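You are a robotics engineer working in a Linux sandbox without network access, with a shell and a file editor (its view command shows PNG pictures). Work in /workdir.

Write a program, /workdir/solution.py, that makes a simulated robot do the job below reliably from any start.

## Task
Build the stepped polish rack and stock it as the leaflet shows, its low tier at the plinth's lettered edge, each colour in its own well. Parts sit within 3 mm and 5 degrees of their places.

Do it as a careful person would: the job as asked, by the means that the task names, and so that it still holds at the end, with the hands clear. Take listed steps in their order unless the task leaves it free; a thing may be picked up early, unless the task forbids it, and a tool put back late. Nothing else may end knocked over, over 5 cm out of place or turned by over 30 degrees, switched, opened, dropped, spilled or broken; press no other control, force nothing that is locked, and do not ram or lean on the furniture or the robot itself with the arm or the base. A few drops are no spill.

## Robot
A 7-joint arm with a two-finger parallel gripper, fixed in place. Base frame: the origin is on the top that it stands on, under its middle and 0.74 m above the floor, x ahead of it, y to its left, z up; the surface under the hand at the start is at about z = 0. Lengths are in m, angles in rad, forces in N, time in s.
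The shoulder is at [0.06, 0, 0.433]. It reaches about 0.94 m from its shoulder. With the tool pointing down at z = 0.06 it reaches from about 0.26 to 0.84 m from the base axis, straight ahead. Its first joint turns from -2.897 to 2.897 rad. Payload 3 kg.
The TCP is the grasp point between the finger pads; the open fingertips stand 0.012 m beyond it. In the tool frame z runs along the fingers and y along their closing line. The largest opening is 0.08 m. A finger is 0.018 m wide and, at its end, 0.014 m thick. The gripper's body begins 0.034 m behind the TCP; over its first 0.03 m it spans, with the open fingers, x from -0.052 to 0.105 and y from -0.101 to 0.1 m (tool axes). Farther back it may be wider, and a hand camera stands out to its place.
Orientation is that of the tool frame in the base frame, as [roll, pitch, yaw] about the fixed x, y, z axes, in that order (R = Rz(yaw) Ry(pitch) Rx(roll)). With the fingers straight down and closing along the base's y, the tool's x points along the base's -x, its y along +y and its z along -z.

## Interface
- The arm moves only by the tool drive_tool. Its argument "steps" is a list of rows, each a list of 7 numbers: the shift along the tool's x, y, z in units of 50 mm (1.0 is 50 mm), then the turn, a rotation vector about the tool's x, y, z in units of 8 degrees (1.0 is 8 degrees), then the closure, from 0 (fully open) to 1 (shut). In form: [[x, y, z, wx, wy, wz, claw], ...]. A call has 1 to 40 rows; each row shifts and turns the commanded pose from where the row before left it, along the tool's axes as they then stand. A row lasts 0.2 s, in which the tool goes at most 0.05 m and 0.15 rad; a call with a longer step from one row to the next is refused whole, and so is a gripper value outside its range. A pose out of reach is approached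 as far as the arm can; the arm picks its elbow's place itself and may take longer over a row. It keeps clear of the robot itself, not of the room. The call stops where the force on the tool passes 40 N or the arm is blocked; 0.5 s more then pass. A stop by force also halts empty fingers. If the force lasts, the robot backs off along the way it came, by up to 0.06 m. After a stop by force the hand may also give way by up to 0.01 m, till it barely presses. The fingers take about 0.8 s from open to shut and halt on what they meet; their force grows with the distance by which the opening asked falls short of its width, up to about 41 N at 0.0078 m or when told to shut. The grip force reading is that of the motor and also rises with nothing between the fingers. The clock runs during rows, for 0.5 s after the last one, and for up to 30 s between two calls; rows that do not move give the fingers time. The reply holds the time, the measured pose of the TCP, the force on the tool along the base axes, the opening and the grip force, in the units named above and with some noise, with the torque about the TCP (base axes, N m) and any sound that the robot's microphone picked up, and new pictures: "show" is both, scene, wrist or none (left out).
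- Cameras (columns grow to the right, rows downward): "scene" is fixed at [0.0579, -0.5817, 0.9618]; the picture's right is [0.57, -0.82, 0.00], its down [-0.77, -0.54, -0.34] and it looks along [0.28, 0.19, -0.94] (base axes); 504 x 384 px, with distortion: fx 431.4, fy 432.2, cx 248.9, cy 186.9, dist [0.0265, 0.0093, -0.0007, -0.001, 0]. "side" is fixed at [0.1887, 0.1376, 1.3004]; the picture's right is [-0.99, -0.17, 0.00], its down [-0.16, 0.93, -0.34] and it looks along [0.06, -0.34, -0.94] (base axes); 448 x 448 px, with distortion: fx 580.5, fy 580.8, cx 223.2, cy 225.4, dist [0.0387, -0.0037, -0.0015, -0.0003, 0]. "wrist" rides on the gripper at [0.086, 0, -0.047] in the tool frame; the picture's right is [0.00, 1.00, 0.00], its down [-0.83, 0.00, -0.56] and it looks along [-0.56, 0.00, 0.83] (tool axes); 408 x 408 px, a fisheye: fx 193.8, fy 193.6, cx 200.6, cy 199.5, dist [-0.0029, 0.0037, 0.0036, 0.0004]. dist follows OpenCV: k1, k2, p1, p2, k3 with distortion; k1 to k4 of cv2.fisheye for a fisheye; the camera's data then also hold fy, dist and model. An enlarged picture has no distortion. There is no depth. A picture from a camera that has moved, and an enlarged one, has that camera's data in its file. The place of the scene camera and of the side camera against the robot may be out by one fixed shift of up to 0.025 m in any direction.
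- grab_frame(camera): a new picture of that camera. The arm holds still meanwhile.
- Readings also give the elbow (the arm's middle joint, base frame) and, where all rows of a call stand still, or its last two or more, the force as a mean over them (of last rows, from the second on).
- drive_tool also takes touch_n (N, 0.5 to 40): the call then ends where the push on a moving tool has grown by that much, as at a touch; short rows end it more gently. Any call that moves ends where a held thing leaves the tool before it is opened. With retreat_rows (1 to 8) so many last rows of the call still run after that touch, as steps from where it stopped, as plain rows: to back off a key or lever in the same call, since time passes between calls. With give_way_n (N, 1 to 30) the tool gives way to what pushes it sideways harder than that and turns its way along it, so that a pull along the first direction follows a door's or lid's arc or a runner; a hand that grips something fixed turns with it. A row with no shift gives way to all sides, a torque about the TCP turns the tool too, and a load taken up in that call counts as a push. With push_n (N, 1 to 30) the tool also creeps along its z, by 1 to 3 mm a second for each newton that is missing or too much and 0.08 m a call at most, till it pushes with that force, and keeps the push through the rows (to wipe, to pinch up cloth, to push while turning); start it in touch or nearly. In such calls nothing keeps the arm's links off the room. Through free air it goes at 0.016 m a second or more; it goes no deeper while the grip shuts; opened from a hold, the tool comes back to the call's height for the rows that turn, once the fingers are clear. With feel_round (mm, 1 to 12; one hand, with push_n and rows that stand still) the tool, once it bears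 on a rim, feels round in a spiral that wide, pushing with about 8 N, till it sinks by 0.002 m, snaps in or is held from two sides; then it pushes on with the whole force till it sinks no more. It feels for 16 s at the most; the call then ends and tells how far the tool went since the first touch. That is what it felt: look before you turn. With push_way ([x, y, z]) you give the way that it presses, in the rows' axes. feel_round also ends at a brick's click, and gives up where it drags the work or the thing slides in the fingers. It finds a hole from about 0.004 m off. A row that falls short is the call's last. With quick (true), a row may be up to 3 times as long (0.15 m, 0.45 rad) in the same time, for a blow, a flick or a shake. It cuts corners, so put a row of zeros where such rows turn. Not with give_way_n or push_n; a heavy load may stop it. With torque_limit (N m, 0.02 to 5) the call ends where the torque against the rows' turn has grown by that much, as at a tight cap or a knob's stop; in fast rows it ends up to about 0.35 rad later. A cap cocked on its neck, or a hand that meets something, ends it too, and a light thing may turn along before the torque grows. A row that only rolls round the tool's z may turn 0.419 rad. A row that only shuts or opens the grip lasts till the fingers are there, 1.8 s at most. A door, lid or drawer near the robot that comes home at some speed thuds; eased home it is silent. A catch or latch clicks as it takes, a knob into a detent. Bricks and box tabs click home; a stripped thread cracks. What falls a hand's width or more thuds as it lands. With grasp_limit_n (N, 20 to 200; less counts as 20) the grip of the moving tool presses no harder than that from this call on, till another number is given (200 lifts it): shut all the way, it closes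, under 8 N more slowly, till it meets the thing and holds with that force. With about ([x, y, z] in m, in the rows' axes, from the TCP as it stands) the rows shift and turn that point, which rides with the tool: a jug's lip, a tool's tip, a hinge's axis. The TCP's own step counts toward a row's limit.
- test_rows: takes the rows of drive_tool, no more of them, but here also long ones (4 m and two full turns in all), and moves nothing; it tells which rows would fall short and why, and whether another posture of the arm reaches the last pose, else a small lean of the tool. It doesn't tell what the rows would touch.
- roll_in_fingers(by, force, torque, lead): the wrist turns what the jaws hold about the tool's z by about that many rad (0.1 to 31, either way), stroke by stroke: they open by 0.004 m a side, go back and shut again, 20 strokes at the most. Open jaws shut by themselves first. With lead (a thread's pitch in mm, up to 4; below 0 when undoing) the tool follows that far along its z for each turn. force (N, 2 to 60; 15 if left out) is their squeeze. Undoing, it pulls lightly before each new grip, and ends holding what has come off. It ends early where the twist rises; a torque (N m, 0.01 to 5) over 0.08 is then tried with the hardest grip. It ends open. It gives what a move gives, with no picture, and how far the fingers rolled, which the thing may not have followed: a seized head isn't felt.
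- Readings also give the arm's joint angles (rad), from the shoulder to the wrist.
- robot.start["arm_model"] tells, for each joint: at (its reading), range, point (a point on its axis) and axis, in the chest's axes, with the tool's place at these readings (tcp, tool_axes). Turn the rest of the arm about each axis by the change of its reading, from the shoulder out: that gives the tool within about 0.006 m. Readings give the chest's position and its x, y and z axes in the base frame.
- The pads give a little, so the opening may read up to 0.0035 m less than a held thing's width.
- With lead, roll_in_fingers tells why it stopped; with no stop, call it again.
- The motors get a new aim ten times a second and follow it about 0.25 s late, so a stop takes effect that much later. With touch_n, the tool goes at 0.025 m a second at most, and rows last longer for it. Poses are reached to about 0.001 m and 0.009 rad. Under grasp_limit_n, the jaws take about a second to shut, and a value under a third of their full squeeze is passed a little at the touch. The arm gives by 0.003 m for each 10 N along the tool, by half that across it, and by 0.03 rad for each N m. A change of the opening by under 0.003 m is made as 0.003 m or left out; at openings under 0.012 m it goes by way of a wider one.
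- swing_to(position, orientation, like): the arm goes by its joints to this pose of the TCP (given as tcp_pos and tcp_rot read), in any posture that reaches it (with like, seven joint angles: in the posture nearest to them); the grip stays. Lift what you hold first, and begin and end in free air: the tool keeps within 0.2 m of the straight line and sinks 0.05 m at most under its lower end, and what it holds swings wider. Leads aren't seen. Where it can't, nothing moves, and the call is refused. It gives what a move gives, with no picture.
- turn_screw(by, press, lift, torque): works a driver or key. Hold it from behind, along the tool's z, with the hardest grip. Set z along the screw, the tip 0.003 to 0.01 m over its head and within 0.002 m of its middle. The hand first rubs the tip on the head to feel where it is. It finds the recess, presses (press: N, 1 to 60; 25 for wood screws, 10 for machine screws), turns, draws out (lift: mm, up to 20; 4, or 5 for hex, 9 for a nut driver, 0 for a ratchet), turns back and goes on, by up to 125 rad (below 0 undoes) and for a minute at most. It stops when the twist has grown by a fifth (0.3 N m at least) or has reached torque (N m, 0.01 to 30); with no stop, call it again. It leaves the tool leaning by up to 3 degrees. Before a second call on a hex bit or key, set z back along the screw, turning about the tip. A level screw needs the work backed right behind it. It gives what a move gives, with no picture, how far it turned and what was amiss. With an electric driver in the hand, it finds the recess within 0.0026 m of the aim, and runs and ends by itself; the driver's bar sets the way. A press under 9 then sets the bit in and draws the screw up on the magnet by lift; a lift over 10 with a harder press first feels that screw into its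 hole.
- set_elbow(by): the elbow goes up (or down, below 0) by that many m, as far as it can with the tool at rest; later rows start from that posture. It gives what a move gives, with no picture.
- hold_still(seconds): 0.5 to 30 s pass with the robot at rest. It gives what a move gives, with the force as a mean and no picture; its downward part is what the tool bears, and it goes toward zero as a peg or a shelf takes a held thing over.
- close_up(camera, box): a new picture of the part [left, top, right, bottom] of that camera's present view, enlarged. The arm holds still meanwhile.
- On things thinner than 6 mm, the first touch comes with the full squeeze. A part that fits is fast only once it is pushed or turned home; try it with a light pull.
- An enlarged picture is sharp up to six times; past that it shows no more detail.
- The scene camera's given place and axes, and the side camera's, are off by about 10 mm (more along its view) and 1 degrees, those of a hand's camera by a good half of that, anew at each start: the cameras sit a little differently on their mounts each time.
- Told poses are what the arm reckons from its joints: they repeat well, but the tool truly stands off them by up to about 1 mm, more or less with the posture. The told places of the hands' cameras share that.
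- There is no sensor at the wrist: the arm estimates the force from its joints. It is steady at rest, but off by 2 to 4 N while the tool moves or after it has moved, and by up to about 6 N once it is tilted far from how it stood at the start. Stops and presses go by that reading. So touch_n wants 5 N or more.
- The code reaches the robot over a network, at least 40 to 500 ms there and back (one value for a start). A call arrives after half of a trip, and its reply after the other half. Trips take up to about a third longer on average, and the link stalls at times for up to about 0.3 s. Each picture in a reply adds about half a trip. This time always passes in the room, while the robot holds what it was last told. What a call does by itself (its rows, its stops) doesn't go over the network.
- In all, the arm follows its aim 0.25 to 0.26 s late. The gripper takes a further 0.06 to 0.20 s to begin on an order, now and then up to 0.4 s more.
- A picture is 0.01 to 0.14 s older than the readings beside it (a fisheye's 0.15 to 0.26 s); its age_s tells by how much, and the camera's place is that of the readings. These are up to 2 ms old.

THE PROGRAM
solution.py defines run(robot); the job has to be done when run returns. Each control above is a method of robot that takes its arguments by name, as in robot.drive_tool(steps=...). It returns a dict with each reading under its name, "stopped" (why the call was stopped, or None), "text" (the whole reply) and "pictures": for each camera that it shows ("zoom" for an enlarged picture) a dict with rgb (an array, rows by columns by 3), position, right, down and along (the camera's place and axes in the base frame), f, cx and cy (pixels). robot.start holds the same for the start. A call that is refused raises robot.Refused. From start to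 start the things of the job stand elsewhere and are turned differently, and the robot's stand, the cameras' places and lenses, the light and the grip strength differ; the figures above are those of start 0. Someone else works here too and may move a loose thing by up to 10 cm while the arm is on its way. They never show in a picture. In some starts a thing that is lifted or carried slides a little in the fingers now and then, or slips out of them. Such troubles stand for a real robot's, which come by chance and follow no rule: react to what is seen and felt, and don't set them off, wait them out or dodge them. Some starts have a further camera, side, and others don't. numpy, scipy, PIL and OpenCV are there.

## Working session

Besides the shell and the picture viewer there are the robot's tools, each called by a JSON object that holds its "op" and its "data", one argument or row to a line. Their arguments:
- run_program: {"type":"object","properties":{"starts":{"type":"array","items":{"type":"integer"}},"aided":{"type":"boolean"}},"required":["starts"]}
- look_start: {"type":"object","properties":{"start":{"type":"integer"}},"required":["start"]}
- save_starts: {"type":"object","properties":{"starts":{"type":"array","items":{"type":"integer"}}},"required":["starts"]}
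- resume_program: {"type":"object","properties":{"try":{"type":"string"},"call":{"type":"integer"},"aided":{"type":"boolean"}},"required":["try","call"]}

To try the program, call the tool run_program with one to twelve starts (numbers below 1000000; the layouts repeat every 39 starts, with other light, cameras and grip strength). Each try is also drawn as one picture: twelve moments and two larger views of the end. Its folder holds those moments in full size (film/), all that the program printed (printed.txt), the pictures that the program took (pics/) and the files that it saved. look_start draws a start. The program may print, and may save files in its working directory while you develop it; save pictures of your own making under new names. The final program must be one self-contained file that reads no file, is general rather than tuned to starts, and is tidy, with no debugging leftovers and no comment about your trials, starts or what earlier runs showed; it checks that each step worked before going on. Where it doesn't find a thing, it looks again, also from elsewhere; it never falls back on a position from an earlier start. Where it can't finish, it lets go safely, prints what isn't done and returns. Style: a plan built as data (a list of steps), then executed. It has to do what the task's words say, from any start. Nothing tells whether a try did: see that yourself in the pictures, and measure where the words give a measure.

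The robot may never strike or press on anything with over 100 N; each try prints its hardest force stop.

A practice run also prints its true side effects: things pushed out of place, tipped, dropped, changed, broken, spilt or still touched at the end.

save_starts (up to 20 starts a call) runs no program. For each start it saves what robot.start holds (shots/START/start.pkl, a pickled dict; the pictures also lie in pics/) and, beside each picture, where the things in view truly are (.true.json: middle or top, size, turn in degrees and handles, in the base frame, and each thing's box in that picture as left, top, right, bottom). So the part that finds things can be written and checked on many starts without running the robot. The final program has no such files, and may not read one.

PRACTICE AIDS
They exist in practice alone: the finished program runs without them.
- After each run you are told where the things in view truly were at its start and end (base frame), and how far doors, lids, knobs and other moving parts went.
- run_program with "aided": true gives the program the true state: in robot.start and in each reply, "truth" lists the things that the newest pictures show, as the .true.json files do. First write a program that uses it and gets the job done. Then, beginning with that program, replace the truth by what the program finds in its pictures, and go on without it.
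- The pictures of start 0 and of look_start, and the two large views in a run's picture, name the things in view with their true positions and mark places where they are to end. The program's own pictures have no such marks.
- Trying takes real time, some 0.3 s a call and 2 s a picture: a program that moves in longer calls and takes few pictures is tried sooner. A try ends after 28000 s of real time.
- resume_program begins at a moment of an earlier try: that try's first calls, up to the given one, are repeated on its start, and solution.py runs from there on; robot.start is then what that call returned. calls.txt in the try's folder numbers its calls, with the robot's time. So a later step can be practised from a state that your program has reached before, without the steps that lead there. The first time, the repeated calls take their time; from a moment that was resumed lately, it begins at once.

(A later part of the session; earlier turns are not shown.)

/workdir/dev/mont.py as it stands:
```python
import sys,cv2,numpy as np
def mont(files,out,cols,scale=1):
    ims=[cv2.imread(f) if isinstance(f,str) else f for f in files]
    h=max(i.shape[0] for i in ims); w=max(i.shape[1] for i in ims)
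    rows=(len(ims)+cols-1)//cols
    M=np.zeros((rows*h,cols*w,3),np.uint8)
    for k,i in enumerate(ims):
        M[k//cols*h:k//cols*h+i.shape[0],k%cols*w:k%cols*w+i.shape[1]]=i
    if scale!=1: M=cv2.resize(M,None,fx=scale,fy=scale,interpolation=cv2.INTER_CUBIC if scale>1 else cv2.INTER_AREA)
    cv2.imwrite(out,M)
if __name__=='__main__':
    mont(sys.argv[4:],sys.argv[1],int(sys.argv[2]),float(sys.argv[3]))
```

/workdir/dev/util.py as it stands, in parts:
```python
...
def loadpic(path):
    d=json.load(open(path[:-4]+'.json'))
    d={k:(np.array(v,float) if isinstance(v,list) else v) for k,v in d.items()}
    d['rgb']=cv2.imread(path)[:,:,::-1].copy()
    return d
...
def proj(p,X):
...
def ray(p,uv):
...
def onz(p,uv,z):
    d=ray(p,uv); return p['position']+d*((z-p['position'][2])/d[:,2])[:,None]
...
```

View /workdir/view/a.png

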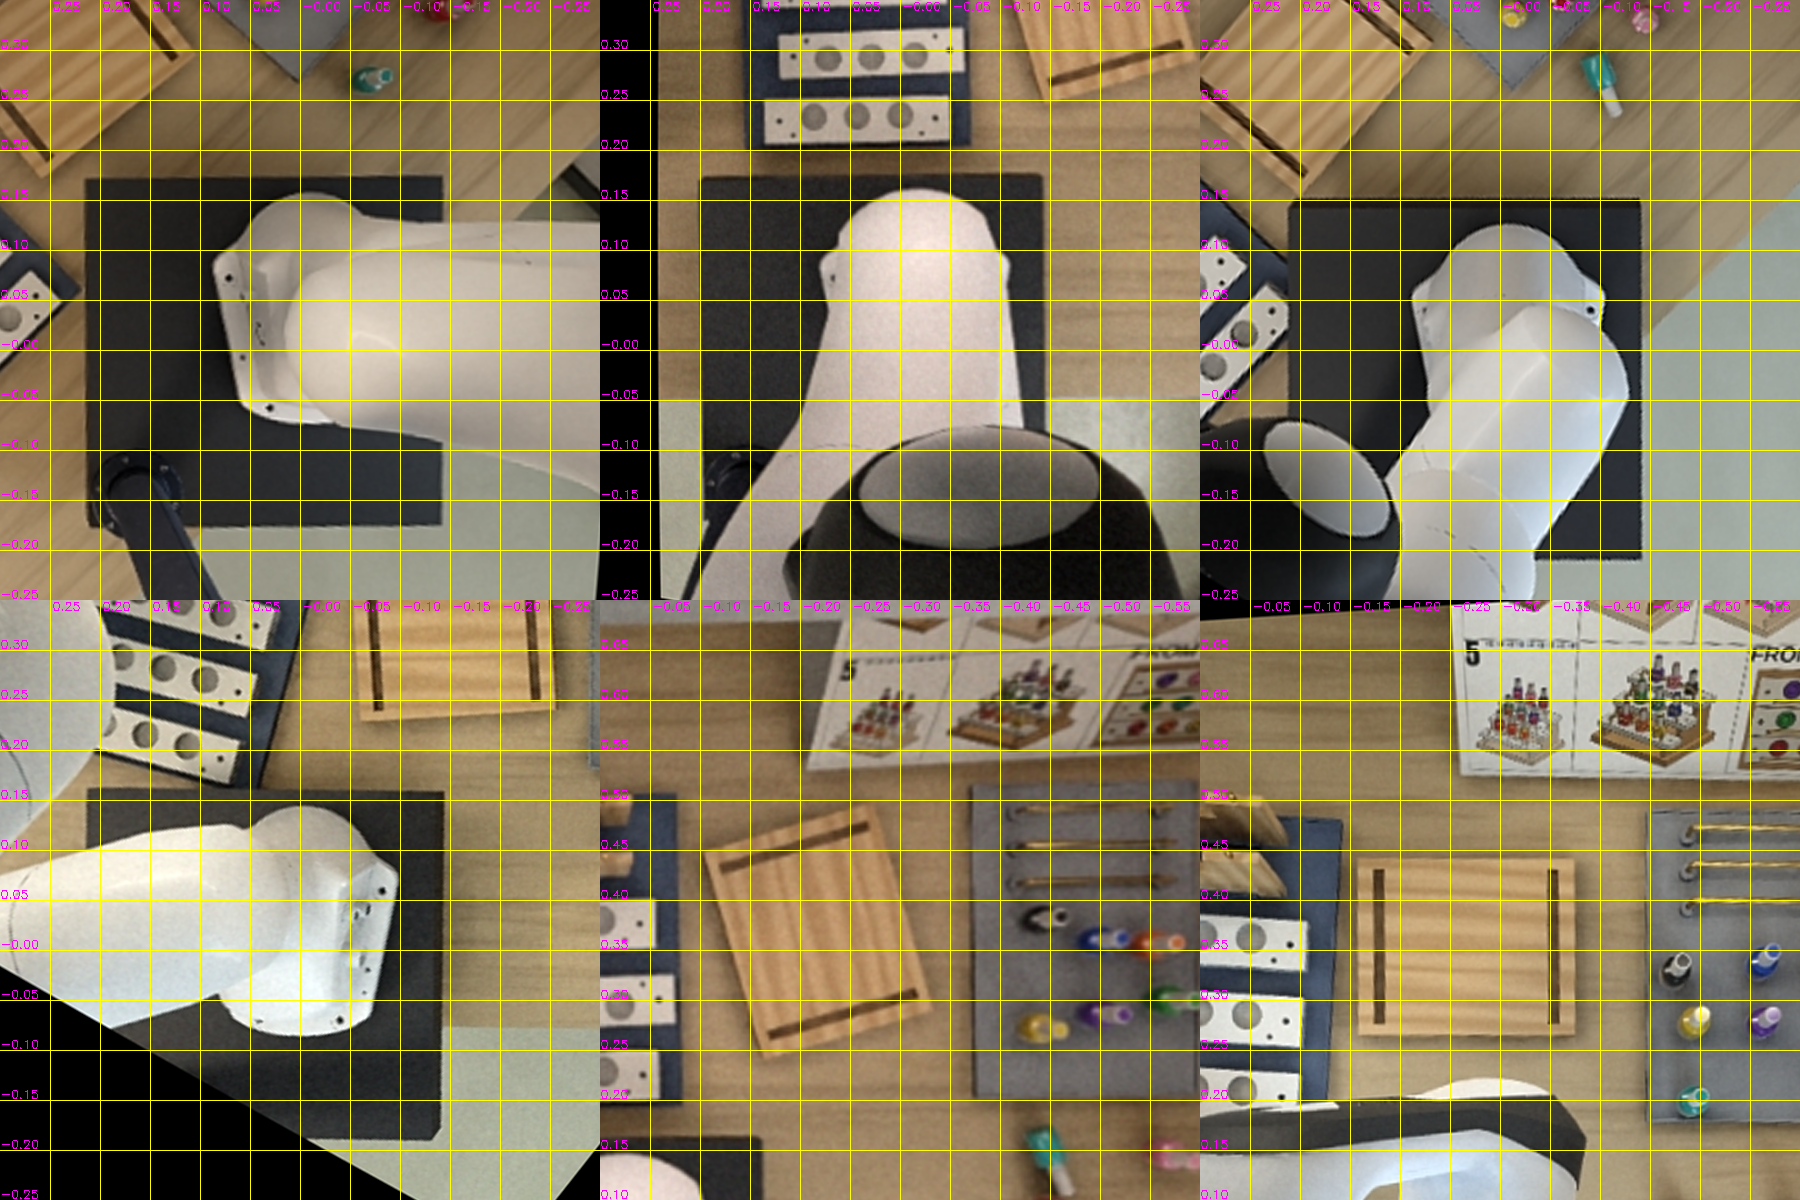

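```bash
cd /workdir; cat > dev/x0.py <<'E'
import numpy as np, math
from scipy.spatial.transform import Rotation as Rot
np.set_printoptions(precision=4,suppress=True,linewidth=200)
def pose(r):
    T=np.eye(4); T[:3,:3]=Rot.from_euler('xyz',r['tcp_rot']).as_matrix(); T[:3,3]=r['tcp_pos']; return T
def down(p,cam_az,pitch=0,roll=0):
    # tool x (camera side) points along azimuth cam_az (deg)
    T=np.eye(4); T[:3,:3]=(Rot.from_euler('z',cam_az,degrees=True)*Rot.from_euler('x',180,degrees=True)*Rot.from_euler('y',pitch,degrees=True)*Rot.from_euler('x',roll,degrees=True)).as_matrix(); T[:3,3]=p; return T
def rows(A,B,claw,step=0.045,turn=0.14):
    d=B[:3,3]-A[:3,3]; w=Rot.from_matrix(A[:3,:3].T@B[:3,:3]).as_rotvec()
    n=max(1,math.ceil(np.linalg.norm(d)/step),math.ceil(np.linalg.norm(w)/turn))
    out=[]
    for k in range(n):
        R=A[:3,:3]@Rot.from_rotvec(w*k/n).as_matrix()
        out.append([*(R.T@d/n/0.05),*(np.degrees(w/n)/8),claw])
    return [[float(v) for v in r] for r in out]
class X:
    def __init__(s,robot): s.r=robot; s.last=robot.start; s.claw=0
    def go(s,B,show='none',**kw):
        r=s.r.drive_tool(steps=rows(pose(s.last),B,s.claw),show=show,**kw); s.last=r
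        E=np.linalg.inv(B)@pose(r)
        print('go',r['clock'],'err',(pose(r)[:3,3]-B[:3,3])*1000,Rot.from_matrix(E[:3,:3]).as_rotvec()*1000,r['stopped'],r['joint angles'],r['force']); return r
    def swing(s,B,like=None):
        kw={} if like is None else {'like':[float(v) for v in like]}
        r=s.r.swing_to(position=[float(v) for v in B[:3,3]],orientation=[float(v) for v in Rot.from_matrix(B[:3,:3]).as_euler('xyz')],**kw); s.last=r
        E=np.linalg.inv(B)@pose(r)
        print('swing',r['clock'],'err',(pose(r)[:3,3]-B[:3,3])*1000,Rot.from_matrix(E[:3,:3]).as_rotvec()*1000,r['stopped'],r['joint angles'],r['force']); return r
E
cat > solution.py <<'E'
import sys,os; sys.path.insert(0,'/workdir/dev')
from x0 import *
def run(robot):
    print(os.getcwd())
    x=X(robot)
    r=x.go(down([0.36,-0.15,0.28],180),show='wrist'); print(r['text'])
    r=x.swing(down([0.36,-0.25,0.30],180,-30)); print(r['text'])
    r=robot.grab_frame(camera='wrist'); print(r['text'])
    r=x.swing(down([0.36,-0.2,0.40],180,-75)); robot.grab_frame(camera='wrist')
    r=x.swing(down([0.36,-0.35,0.30],180,-75)); robot.grab_frame(camera='wrist')
    r=x.swing(down([0.38,-0.30,0.15],180,0)); robot.grab_frame(camera='wrist')
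    for box in ([0,0,408,408],[102,102,306,306],[100,230,300,330],[80,230,160,310],[0,100,136,236],[136,0,272,136]):
        r=robot.close_up(camera='wrist',box=box); print(r['text'])
        print({a:(b if a!='rgb' else b.shape) for a,b in r['pictures']['zoom'].items()})
    for tgt in (down([0.19,-0.036,0.06],180),down([0.19,-0.036,0.03],0),down([0.19,-0.036,0.03],90),down([0.265,-0.036,0.03],90),down([0.265,-0.036,0.03],180)):
        r=robot.test_rows(steps=rows(pose(x.last),tgt,0)); print(r)
E
```

```text
(no output)
```

{"op": "run_program", "data": {
  "starts": [0]
}}

```text
start 0: the program ran to its end; ended at 17 s after 20 calls; force stops 0; side effects: none; picture: runs/005_start0/film.png
truly, at the start (base frame, m): rack plinth middle [0.336, -0.321, 0.01], turned 80.0 degrees; stepped side middle [0.393, -0.045, 0.066], turned 178.0 degrees; stepped side middle [0.443, -0.047, 0.066], turned 178.0 degrees; rack tier middle [0.191, -0.036, 0.016], turned -92.0 degrees; guard rail middle [0.38, -0.58, 0.026], turned -90.0 degrees; gel polish middle [0.113, -0.644, 0.034], turned -50.0 degrees; gel polish middle [0.323, -0.646, 0.042], turned -90.0 degrees; gel polish middle [0.255, -0.515, 0.042], turned 93.0 degrees; rack tier middle [0.265, -0.039, 0.016], turned -92.0 degrees; guard rail middle [0.415, -0.58, 0.026], turned -90.0 degrees; gel polish middle [0.265, -0.646, 0.042], turned -90.0 degrees; gel polish middle [0.079, -0.515, 0.034], turned -29.0 degrees; gel polish middle [0.323, -0.58, 0.042], turned -90.0 degrees; rack tier middle [0.339, -0.043, 0.016], turned -92.0 degrees; guard rail middle [0.45, -0.58, 0.026], turned -90.0 degrees; gel polish middle [0.238, -0.573, 0.042], turned 47.0 degrees
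truly, at the end (base frame, m): rack plinth middle [0.336, -0.321, 0.01], turned 80.0 degrees; stepped side middle [0.393, -0.045, 0.066], turned 178.0 degrees; stepped side middle [0.443, -0.047, 0.066], turned 178.0 degrees; rack tier middle [0.191, -0.036, 0.016], turned -92.0 degrees; guard rail middle [0.38, -0.58, 0.026], turned -90.0 degrees; gel polish middle [0.113, -0.644, 0.034], turned -50.0 degrees; gel polish middle [0.323, -0.646, 0.042], turned -90.0 degrees; gel polish middle [0.255, -0.515, 0.042], turned 93.0 degrees; rack tier middle [0.265, -0.039, 0.016], turned -92.0 degrees; guard rail middle [0.415, -0.58, 0.026], turned -90.0 degrees; gel polish middle [0.265, -0.646, 0.042], turned -90.0 degrees; gel polish middle [0.079, -0.515, 0.034], turned -29.0 degrees; gel polish middle [0.323, -0.58, 0.042], turned -90.0 degrees; rack tier middle [0.339, -0.043, 0.016], turned -92.0 degrees; guard rail middle [0.45, -0.58, 0.026], turned -90.0 degrees; gel polish middle [0.238, -0.573, 0.042], turned 47.0 degrees
063,  0.5618]), 'along': array([ 0.5619, -0.0012, -0.8272]), 'f': 296.1, 'cx': 205.4, 'cy': 46.9, 'age_s': 0.206, 'rgb': (408, 408, 3)}
3.43 times; it has an f, cx and cy of its own
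{'position': array([ 0.2944, -0.3   ,  0.1977]), 'right': array([0.0059, 1.    , 0.0026]), 'down': array([ 0.8272, -0.0063,  0.5618]), 'along': array([ 0.5618, -0.0012, -0.8272]), 'f': 665.4, 'cx': 550.5, 'cy': -102.5, 'age_s': 0.202, 'rgb': (408, 408, 3)}
0.86 times; it has an f, cx and cy of its own
{'position': array([ 0.2944, -0.3   ,  0.1977]), 'right': array([0.0059, 1.    , 0.0026]), 'down': array([ 0.8272, -0.0063,  0.5618]), 'along': array([ 0.5618, -0.0012, -0.8272]), 'f': 166.3, 'cx': 356.4, 'cy': 356.4, 'age_s': 0.204, 'rgb': (408, 408, 3)}
1.46 times; it has an f, cx and cy of its own
{'position': array([ 0.2944, -0.3   ,  0.1977]), 'right': array([0.0059, 1.    , 0.0026]), 'down': array([ 0.8272, -0.0063,  0.5618]), 'along': array([ 0.5618, -0.0012, -0.8272]), 'f': 282.5, 'cx': 194.0, 'cy': 504.0, 'age_s': 0.19, 'rgb': (408, 408, 3)}
{'stopped': None, 'text': "would fall short: row 7, 8 (row 7: the arm would meet the robot's body; short by 0.02 m and 0.0 rad; no clear posture reaches the last pose from here)", 'would fall short': "row 7, 8 (row 7: the arm would meet the robot's body; short by 0.02 m and 0.0 rad; no clear posture reaches the last pose from here)", 'pictures': {}}
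{'stopped': None, 'text': "would fall short: row 19, 20, 21, 22, 23 (row 19: the arm would meet the robot's body; short by 0.009 m and 0.087 rad; no clear posture reaches the last pose from here; it does with the tool turned by [0.0, 0.262, 0.0] rad about the base axes)", 'would fall short': "row 19, 20, 21, 22, 23 (row 19: the arm would meet the robot's body; short by 0.009 m and 0.087 rad; no clear posture reaches the last pose from here; it does with the tool turned by [0.0, 0.262, 0.0] rad about the base axes)", 'pictures': {}}
{'stopped': None, 'text': "would fall short: row 9, 10, 11, 12 (row 9: the arm would meet the robot's body; short by 0.006 m and 0.035 rad; no clear posture reaches the last pose from here)", 'would fall short': "row 9, 10, 11, 12 (row 9: the arm would meet the robot's body; short by 0.006 m and 0.035 rad; no clear posture reaches the last pose from here)", 'pictures': {}}
{'stopped': None, 'text': 'every row is in reach', 'every row is in reach': '', 'pictures': {}}
{'stopped': None, 'text': 'every row is in reach', 'every row is in reach': '', 'pictures': {}}
```

```bash
cd /workdir; head -c 2500 runs/005_start0/printed.txt; grep -E "^(go|swing)" runs/005_start0/printed.txt; cat runs/005_start0/calls.txt | cut -c1-150; python3 dev/mont.py view/a.png 4 1.2 $(ls runs/005_start0/pics/*.png | grep -v 000_)
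```

```text
/workdir/runs/005_start0
go 1.2 err [-0.2  0.1  0.1] [ 1.5887 -5.0013 -1.5887] None [-0.386, -0.374, -0.093, 2.916, -0.058, 0.595, -0.426] [0.6, -0.2, -0.9]
clock: 1.2
tcp_pos: [0.3598, -0.1499, 0.2801]
tcp_rot: [-3.14, 0.005, -3.14]
force: [0.6, -0.2, -0.9]
ft_torque: [0.05, -0.16, -0.01]
gripper_width: 0.08
gripper_force: 0.0
joint angles: [-0.386, -0.374, -0.093, 2.916, -0.058, 0.595, -0.426]
elbow: [0.0212, 0.0079, 0.757]
joints allow a turn about the tool's z of: [3.316, -4.014]
chest position: [0.0002, 0.0001, 0.433]
chest axes: [[1.0, 0.0, 0.0], [0.0, 1.0, 0.0], [0.0, 0.0, 1.0]]
swing 4.0 err [-0.3 -0.2 -0.2] [-0.2948 -1.403   2.2433] None [-0.92, -0.319, 0.251, 2.857, 1.206, 0.422, -1.749] [1.6, -0.1, 1.9]
clock: 4.0
tcp_pos: [0.3597, -0.2502, 0.2998]
tcp_rot: [3.14, 0.525, 3.139]
force: [1.6, -0.1, 1.9]
ft_torque: [0.05, 0.15, -0.05]
gripper_width: 0.08
gripper_force: 0.1
joint angles: [-0.92, -0.319, 0.251, 2.857, 1.206, 0.422, -1.749]
elbow: [0.0619, 0.0312, 0.7578]
chest position: [0.0002, 0.0001, 0.433]
chest axes: [[1.0, 0.0, 0.0], [0.0, 1.0, 0.0], [0.0, 0.0, 1.0]]
taken
swing 7.3 err [-0.6  0.5 -0.3] [ 4.3293  1.9799 -2.5055] None [0.131, -1.15, -0.955, 2.965, 1.957, 0.052, -2.866] [3.3, -0.2, 2.1]
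swing 10.5 err [ 0.2 -0.5 -0.3] [-1.4667  1.9711  3.5456] None [-0.731, 0.059, -0.469, 2.655, 1.806, 1.201, -2.693] [4.2, 0.8, 2.5]
swing 13.6 err [ 0.  -0.1 -0.2] [-3.5962  1.9935  3.5962] None [0.08, 0.442, -0.693, 2.519, 0.812, 0.391, -1.333] [-0.1, -0.7, -0.4]
0.49 times; it has an f, cx and cy of its own
{'position': array([ 0.2944, -0.3   ,  0.1976]), 'right': array([0.0058, 1.    , 0.0026]), 'down': array([ 0.8273, -0.0063,  0.5617]), 'along': array([ 0.5617, -0.0012, -0.8273]), 'f': 95.1, 'cx': 203.8, 'cy': 203.8, 'age_s': 0.201, 'rgb': (408, 408, 3)}
1.60 times; it has an f, cx and cy of its own
{'position': array([ 0.2944, -0.3   ,  0.1977]), 'right': array([0.0059, 1.    , 0.0026]), 'down': array([ 0.8272, -0.0063,  0.5618]), 'along': array([ 0.5618, -0.0012, -0.8272]), 'f': 309.7, 'cx': 195.3, 'cy': 192.6, 'age_s': 0.21, 'rgb': (408, 408, 3)}
1.53 times; it has an f, cx and cy of its own
{'position': array([ 0.2945, -0.3   ,  0.1977]), 'right': array([0.0058, 1.    , 0.0026]), 'down': array([ 0.8272, -0.0063,  0.5618]), 'along': array([ 0.5619, -0.0012, -0.8272]), 'f': 296.1, 'cx': 205.4, 'cy': 46.9, 'age_s': 0.206, 'rgb': (408, 408, 3)}
3.43 times; it has an f, cx and cy of its own
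{'position': array([ 0.2944, -0.3   ,  0.1977]), 'riggo 1.2 err [-0.2  0.1  0.1] [ 1.5887 -5.0013 -1.5887] None [-0.386, -0.374, -0.093, 2.916, -0.058, 0.595, -0.426] [0.6, -0.2, -0.9]
swing 4.0 err [-0.3 -0.2 -0.2] [-0.2948 -1.403   2.2433] None [-0.92, -0.319, 0.251, 2.857, 1.206, 0.422, -1.749] [1.6, -0.1, 1.9]
swing 7.3 err [-0.6  0.5 -0.3] [ 4.3293  1.9799 -2.5055] None [0.131, -1.15, -0.955, 2.965, 1.957, 0.052, -2.866] [3.3, -0.2, 2.1]
swing 10.5 err [ 0.2 -0.5 -0.3] [-1.4667  1.9711  3.5456] None [-0.731, 0.059, -0.469, 2.655, 1.806, 1.201, -2.693] [4.2, 0.8, 2.5]
swing 13.6 err [ 0.  -0.1 -0.2] [-3.5962  1.9935  3.5962] None [0.08, 0.442, -0.693, 2.519, 0.812, 0.391, -1.333] [-0.1, -0.7, -0.4]
1 1.2 s drive_tool
2 4.0 s swing_to
3 4.3 s grab_frame
4 7.3 s swing_to
5 7.5 s grab_frame
6 10.5 s swing_to
7 10.7 s grab_frame
8 13.6 s swing_to
9 13.8 s grab_frame
10 14.2 s close_up
11 14.5 s close_up
12 14.8 s close_up
13 15.1 s close_up
14 15.5 s close_up
15 15.8 s close_up
16 16.1 s test_rows
17 16.4 s test_rows
18 16.6 s test_rows
19 17.0 s test_rows
20 17.3 s test_rows
```

View /workdir/view/a.png

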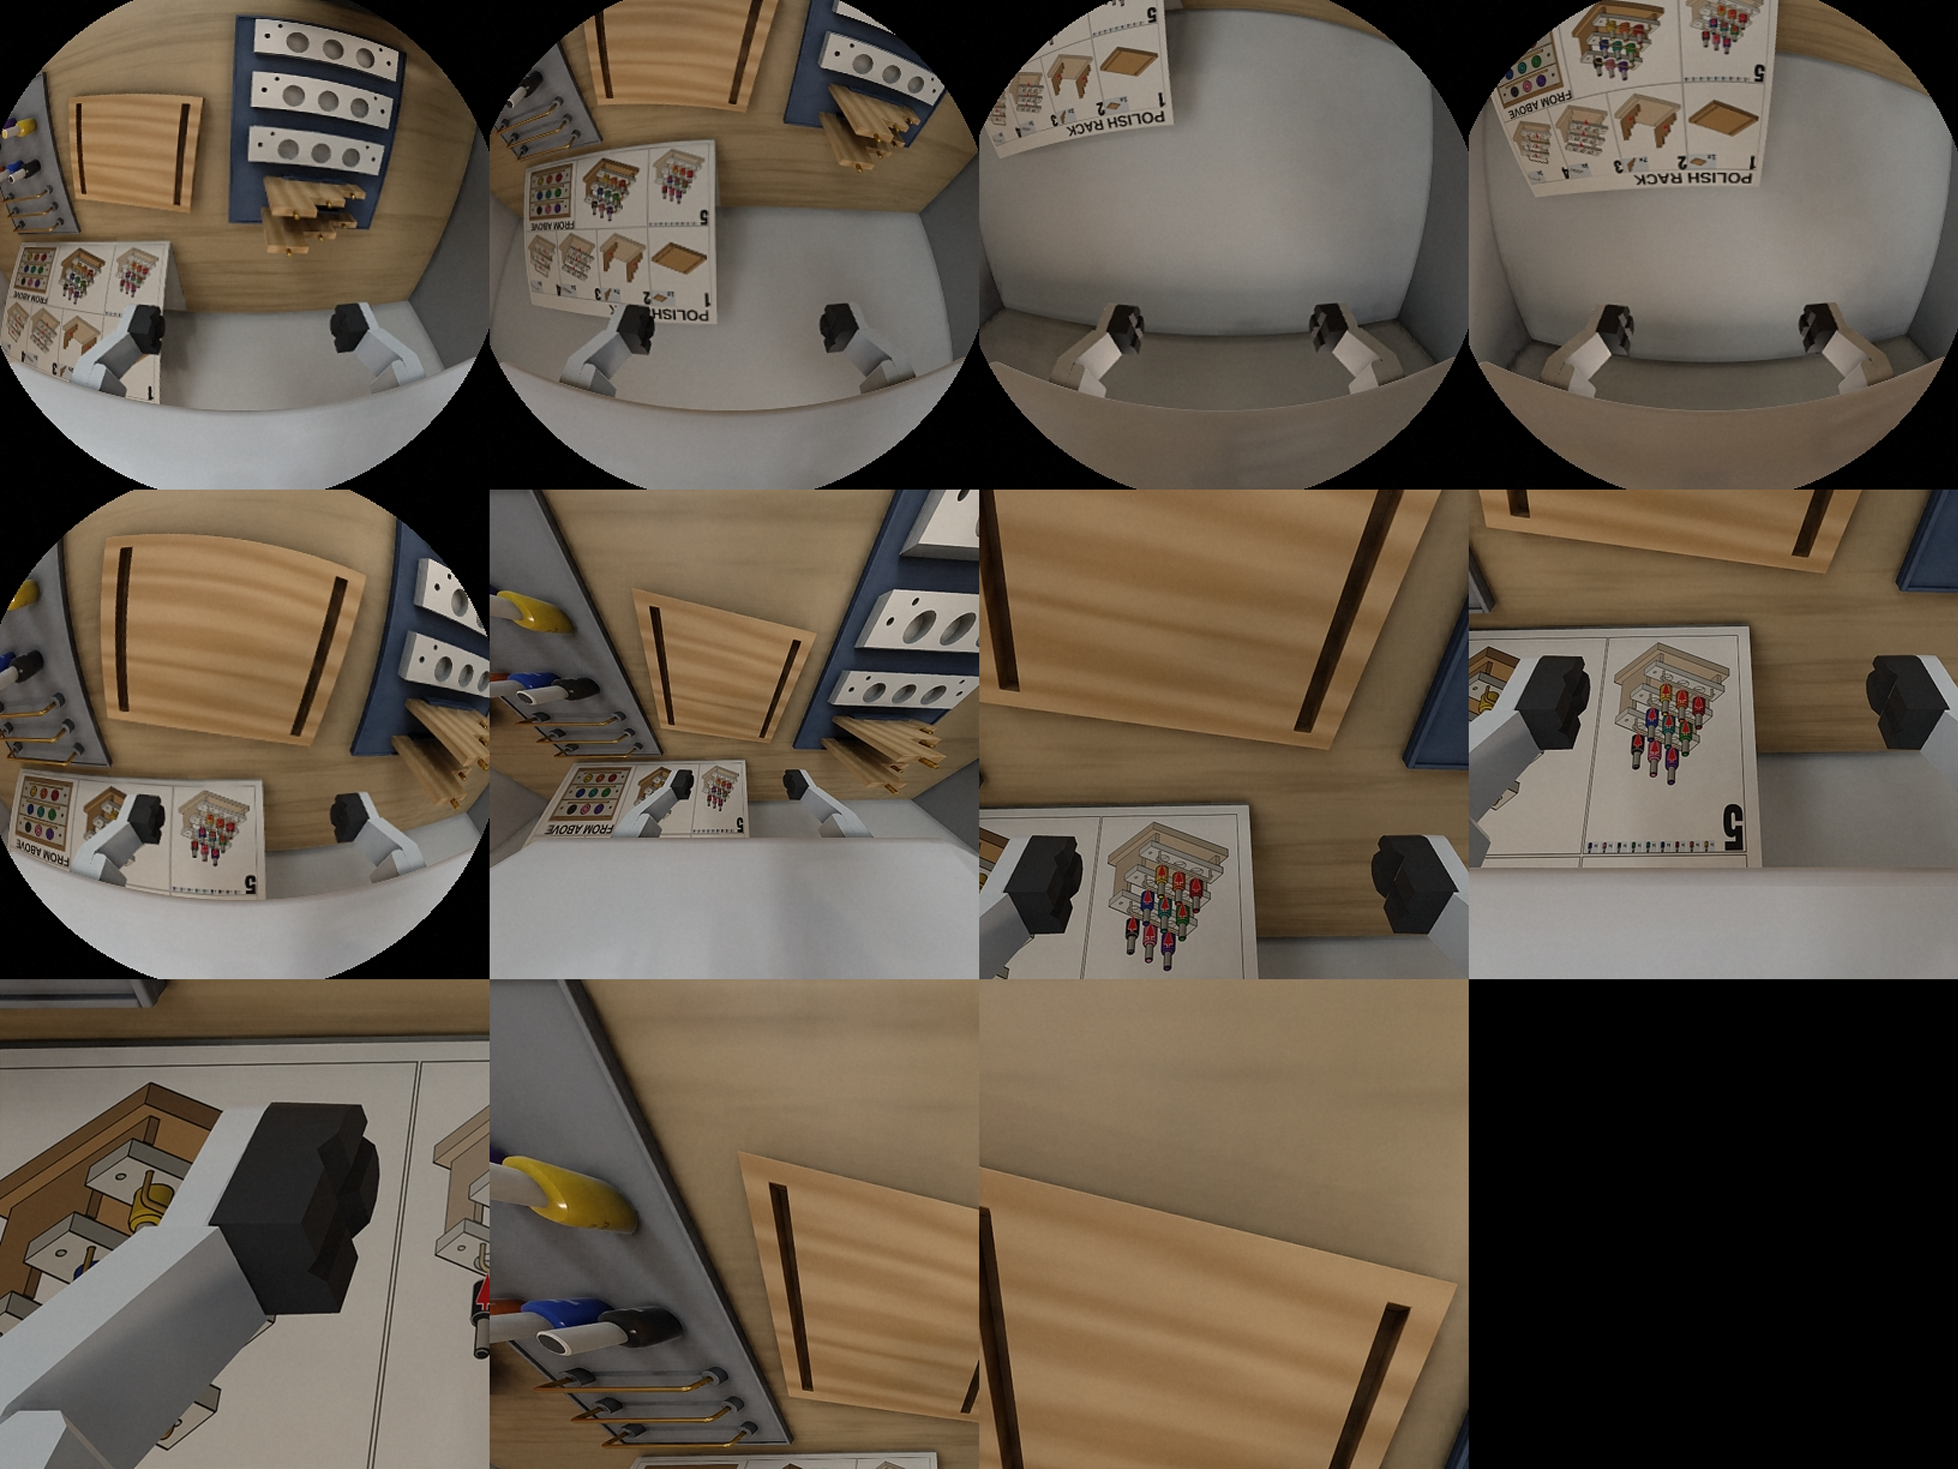

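```bash
cd /workdir; ls runs/005_start0/pics/*.png; cat > dev/t2.py <<'E'
import sys; sys.path.insert(0,'dev')
from util import *
fs=sorted(glob.glob('runs/005_start0/pics/*wrist.png'))[1:]
P=[loadpic(f) for f in fs]
k=1/1.2
print('wall foot',onz(P[0],[(300*k,311*k),(410*k,300*k)],0),onz(P[1],[((800-489.6)*k,209*k),((920-489.6)*k,213*k)],0))
def onx(p,uv,x):
    d=ray(p,uv); return p['position']+d*((x-p['position'][0])/d[:,0])[:,None]
W=0.69
print('shelf',onx(P[2],[((1220-979.2)*k,336*k),((1400-979.2)*k,320*k),((1003-979.2)*k,308*k)],W),onx(P[3],[((1720-1468.8)*k,362*k),((1906-1468.8)*k,335*k),((1535-1468.8)*k,340*k)],W))
# leaflet corners by triangulation
def tri(obs):
    A=np.zeros((3,3));b=np.zeros(3)
    for p,uv in obs:
        d=ray(p,[uv])[0]; M=np.eye(3)-np.outer(d,d); A+=M; b+=M@p['position']
    return np.linalg.solve(A,b)
print('top left',tri([(P[1],((716-489.6)*k,324*k)),(P[2],((1173-979.2)*k,124*k)),(P[3],((1761-1468.8)*k,186*k))]))
print('top right',tri([(P[1],((530-489.6)*k,307*k)),(P[2],((998-979.2)*k,158*k)),(P[3],((1535-1468.8)*k,197*k))]))
print('bottom left',onz(P[1],[((716-489.6)*k,140*k),((527-489.6)*k,164*k)],0))
E
python3 dev/t2.py
cat > solution.py <<'E'
import sys,os; sys.path.insert(0,'/workdir/dev')
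from x0 import *
sys.path.insert(0,'/workdir/dev')
from util import proj
def zoom(robot,pic,X,half):
    u,v=proj(pic,X)[0]
    return robot.close_up(camera='wrist',box=[int(max(0,u-half)),int(max(0,v-half)),int(min(408,u+half)),int(min(408,v+half))])
def run(robot):
    x=X(robot)
    def shot(T,pts,half=50):
        x.swing(T); robot.hold_still(seconds=0.5)
        p=robot.grab_frame(camera='wrist')['pictures']['wrist']
        for q in pts: zoom(robot,p,q,half)
    # plinth: lettering on +x face
    shot(down([0.42,-0.32,0.12],0,0),[[0.42,-0.335,0.01],[0.35,-0.24,0.02],[0.33,-0.40,0.02]],60)
    shot(down([0.43,-0.32,0.12],0,-20),[[0.42,-0.335,0.01]],90)
    shot(down([0.33,-0.32,0.10],180,10),[[0.25,-0.31,0.01],[0.35,-0.24,0.02],[0.33,-0.40,0.02]],60)
    shot(down([0.35,-0.24,0.20],180,0),[])
    # tiers & sides
    shot(down([0.35,-0.04,0.16],180,0),[[0.39,-0.045,0.07],[0.265,-0.04,0.02],[0.265,-0.11,0.02],[0.265,0.04,0.02]],55)
    shot(down([0.41,-0.04,0.17],90,0),[[0.39,0.0,0.05],[0.39,-0.09,0.1],[0.34,0.04,0.02]],45)
    shot(down([0.41,-0.04,0.17],-90,0),[[0.39,-0.11,0.05],[0.39,-0.09,0.1],[0.34,-0.12,0.02]],45)
    shot(down([0.35,-0.24,0.20],180,0),[])
    shot(down([0.40,-0.56,0.12],90,0),[[0.38,-0.51,0.02],[0.415,-0.65,0.02],[0.32,-0.58,0.04]],40)
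    shot(down([0.40,-0.58,0.13],180,0),[[0.38,-0.51,0.02],[0.38,-0.65,0.02],[0.32,-0.58,0.04]],40)
E
```

```text
runs/005_start0/pics/000_scene.png
runs/005_start0/pics/000_side.png
runs/005_start0/pics/000_wrist.png
runs/005_start0/pics/001_wrist.png
runs/005_start0/pics/003_wrist.png
runs/005_start0/pics/006_wrist.png
runs/005_start0/pics/008_wrist.png
runs/005_start0/pics/011_wrist.png
runs/005_start0/pics/012_zoom.png
runs/005_start0/pics/013_zoom.png
runs/005_start0/pics/014_zoom.png
runs/005_start0/pics/015_zoom.png
runs/005_start0/pics/016_zoom.png
runs/005_start0/pics/017_zoom.png
wall foot [[ 0.6999 -0.0138  0.    ]
 [ 0.7018  0.3175  0.    ]] [[ 0.7125 -0.0851  0.    ]
 [ 0.7014  0.3079  0.    ]]
shelf [[ 0.69   -0.2002  0.6997]
 [ 0.69    0.315   0.7077]
 [ 0.69   -0.9074  0.7086]] [[ 0.69   -0.3259  0.6921]
 [ 0.69    0.2921  0.6989]
 [ 0.69   -0.8913  0.6958]]
top left [ 0.6472 -0.2732  0.266 ]
top right [ 0.6533 -0.6894  0.2702]
bottom left [[ 0.5089 -0.2741  0.    ]
 [ 0.5037 -0.689   0.    ]]
```

{"op": "run_program", "data": {
  "starts": [0]
}}

```text
start 0: the program ran to its end; ended at 53 s after 53 calls; force stops 0; side effects: none; picture: runs/006_start0/film.png
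truly, at the start (base frame, m): rack plinth middle [0.336, -0.321, 0.01], turned 80.0 degrees; stepped side middle [0.393, -0.045, 0.066], turned 178.0 degrees; stepped side middle [0.443, -0.047, 0.066], turned 178.0 degrees; rack tier middle [0.191, -0.036, 0.016], turned -92.0 degrees; guard rail middle [0.38, -0.58, 0.026], turned -90.0 degrees; gel polish middle [0.113, -0.644, 0.034], turned -50.0 degrees; gel polish middle [0.323, -0.646, 0.042], turned -90.0 degrees; gel polish middle [0.255, -0.515, 0.042], turned 93.0 degrees; rack tier middle [0.265, -0.039, 0.016], turned -92.0 degrees; guard rail middle [0.415, -0.58, 0.026], turned -90.0 degrees; gel polish middle [0.265, -0.646, 0.042], turned -90.0 degrees; gel polish middle [0.079, -0.515, 0.034], turned -29.0 degrees; gel polish middle [0.323, -0.58, 0.042], turned -90.0 degrees; rack tier middle [0.339, -0.043, 0.016], turned -92.0 degrees; guard rail middle [0.45, -0.58, 0.026], turned -90.0 degrees; gel polish middle [0.238, -0.573, 0.042], turned 47.0 degrees
truly, at the end (base frame, m): rack plinth middle [0.336, -0.32, 0.01], turned 80.0 degrees; stepped side middle [0.393, -0.045, 0.066], turned 178.0 degrees; stepped side middle [0.443, -0.047, 0.066], turned 178.0 degrees; rack tier middle [0.191, -0.036, 0.016], turned -92.0 degrees; guard rail middle [0.38, -0.58, 0.026], turned -90.0 degrees; gel polish middle [0.113, -0.644, 0.034], turned -50.0 degrees; gel polish middle [0.323, -0.646, 0.042], turned -90.0 degrees; gel polish middle [0.255, -0.515, 0.042], turned 93.0 degrees; rack tier middle [0.265, -0.039, 0.016], turned -92.0 degrees; guard rail middle [0.415, -0.58, 0.026], turned -90.0 degrees; gel polish middle [0.265, -0.646, 0.042], turned -90.0 degrees; gel polish middle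 [0.079, -0.515, 0.034], turned -29.0 degrees; gel polish middle [0.323, -0.58, 0.042], turned -90.0 degrees; rack tier middle [0.339, -0.043, 0.016], turned -92.0 degrees; guard rail middle [0.45, -0.58, 0.026], turned -90.0 degrees; gel polish middle [0.238, -0.573, 0.042], turned 47.0 degrees
swing 3.4 err [ 0.4 -0.2  0.6] [ 3.5866 -4.0054 -2.9928] None [0.586, 1.211, -1.187, 2.285, 1.525, 1.056, 1.524] [0.0, 0.1, 0.0]
swing 7.3 err [-0.1  0.1 -0.4] [ 0.5927  0.0659 -0.    ] None [0.593, 1.384, -1.234, 2.098, 1.206, 1.243, 1.798] [-1.1, 0.9, -1.4]
swing 13.8 err [0.3 0.1 0.2] [ 4.5541 -3.5428 -5.503 ] None [-0.468, 0.48, -0.314, 2.531, 0.086, 0.276, -0.846] [0.7, -0.1, -0.6]
swing 18.1 err [ 0.   0.5 -0.5] [-0.4069 -2.0001  0.4069] None [-0.656, 0.028, -0.033, 2.801, 0.009, 0.312, -0.698] [-1.4, 0.2, -0.6]
swing 24.3 err [21.2 -1.2 27.8] [ -6.9639 -37.9341 -19.7155] the arm was blocked (upper arm on something outside); the commanded pose is now the measured one [-1.431, -0.658, 1.653, 2.878, 1.377, 0.667, -1.07] [1.6, 0.5, -0.2]
swing 30.4 err [-20.7   2.3  12.1] [ -29.0585   -6.8231 -884.3439] the arm was blocked (upper arm on something outside); the commanded pose is now the measured one [-1.524, -0.648, 1.731, 2.819, 1.351, 0.656, -0.34] [0.3, -1.3, -0.6]
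swing 36.3 err [-0.4  0.6  0.4] [4.5927 0.0005 0.2037] None [-0.435, 0.101, 0.281, 2.862, -0.152, 0.18, -1.578] [0.0, 0.4, -1.2]
swing 41.0 err [-0.2 -0.1 -0.1] [-5.5911 -2.0044  1.5871] None [-0.609, 0.028, -0.08, 2.8, 0.021, 0.318, -0.707] [1.1, -0.5, 1.0]
swing 45.2 err [-0.4  0.2  0. ] [1.5927 0.0014 1.7963] None [-0.731, 0.824, -0.311, 1.742, 0.384, 0.637, 0.312] [-0.5, -0.2, 0.1]
swing 50.2 err [-0.4 -0.3  0.2] [ 3.5919 -1.0029 -1.5909] None [-1.415, 0.869, 0.417, 1.663, -0.492, 0.712, -0.754] [0.3, 0.9, -0.7]
```

```bash
cd /workdir; F=($(ls runs/006_start0/pics/*.png | grep -v 000_)); echo ${#F[@]} ${F[@]##*/}; python3 dev/mont.py view/a.png 5 1 ${F[@]:0:20};  python3 dev/mont.py view/b.png 5 1 ${F[@]:20:20}
```

```text
33 003_wrist.png 004_zoom.png 006_zoom.png 007_zoom.png 010_wrist.png 011_zoom.png 015_wrist.png 016_zoom.png 017_zoom.png 018_zoom.png 022_wrist.png 026_wrist.png 027_zoom.png 028_zoom.png 029_zoom.png 030_zoom.png 034_wrist.png 035_zoom.png 036_zoom.png 037_zoom.png 041_wrist.png 042_zoom.png 043_zoom.png 044_zoom.png 047_wrist.png 051_wrist.png 052_zoom.png 053_zoom.png 054_zoom.png 058_wrist.png 059_zoom.png 060_zoom.png 061_zoom.png
```

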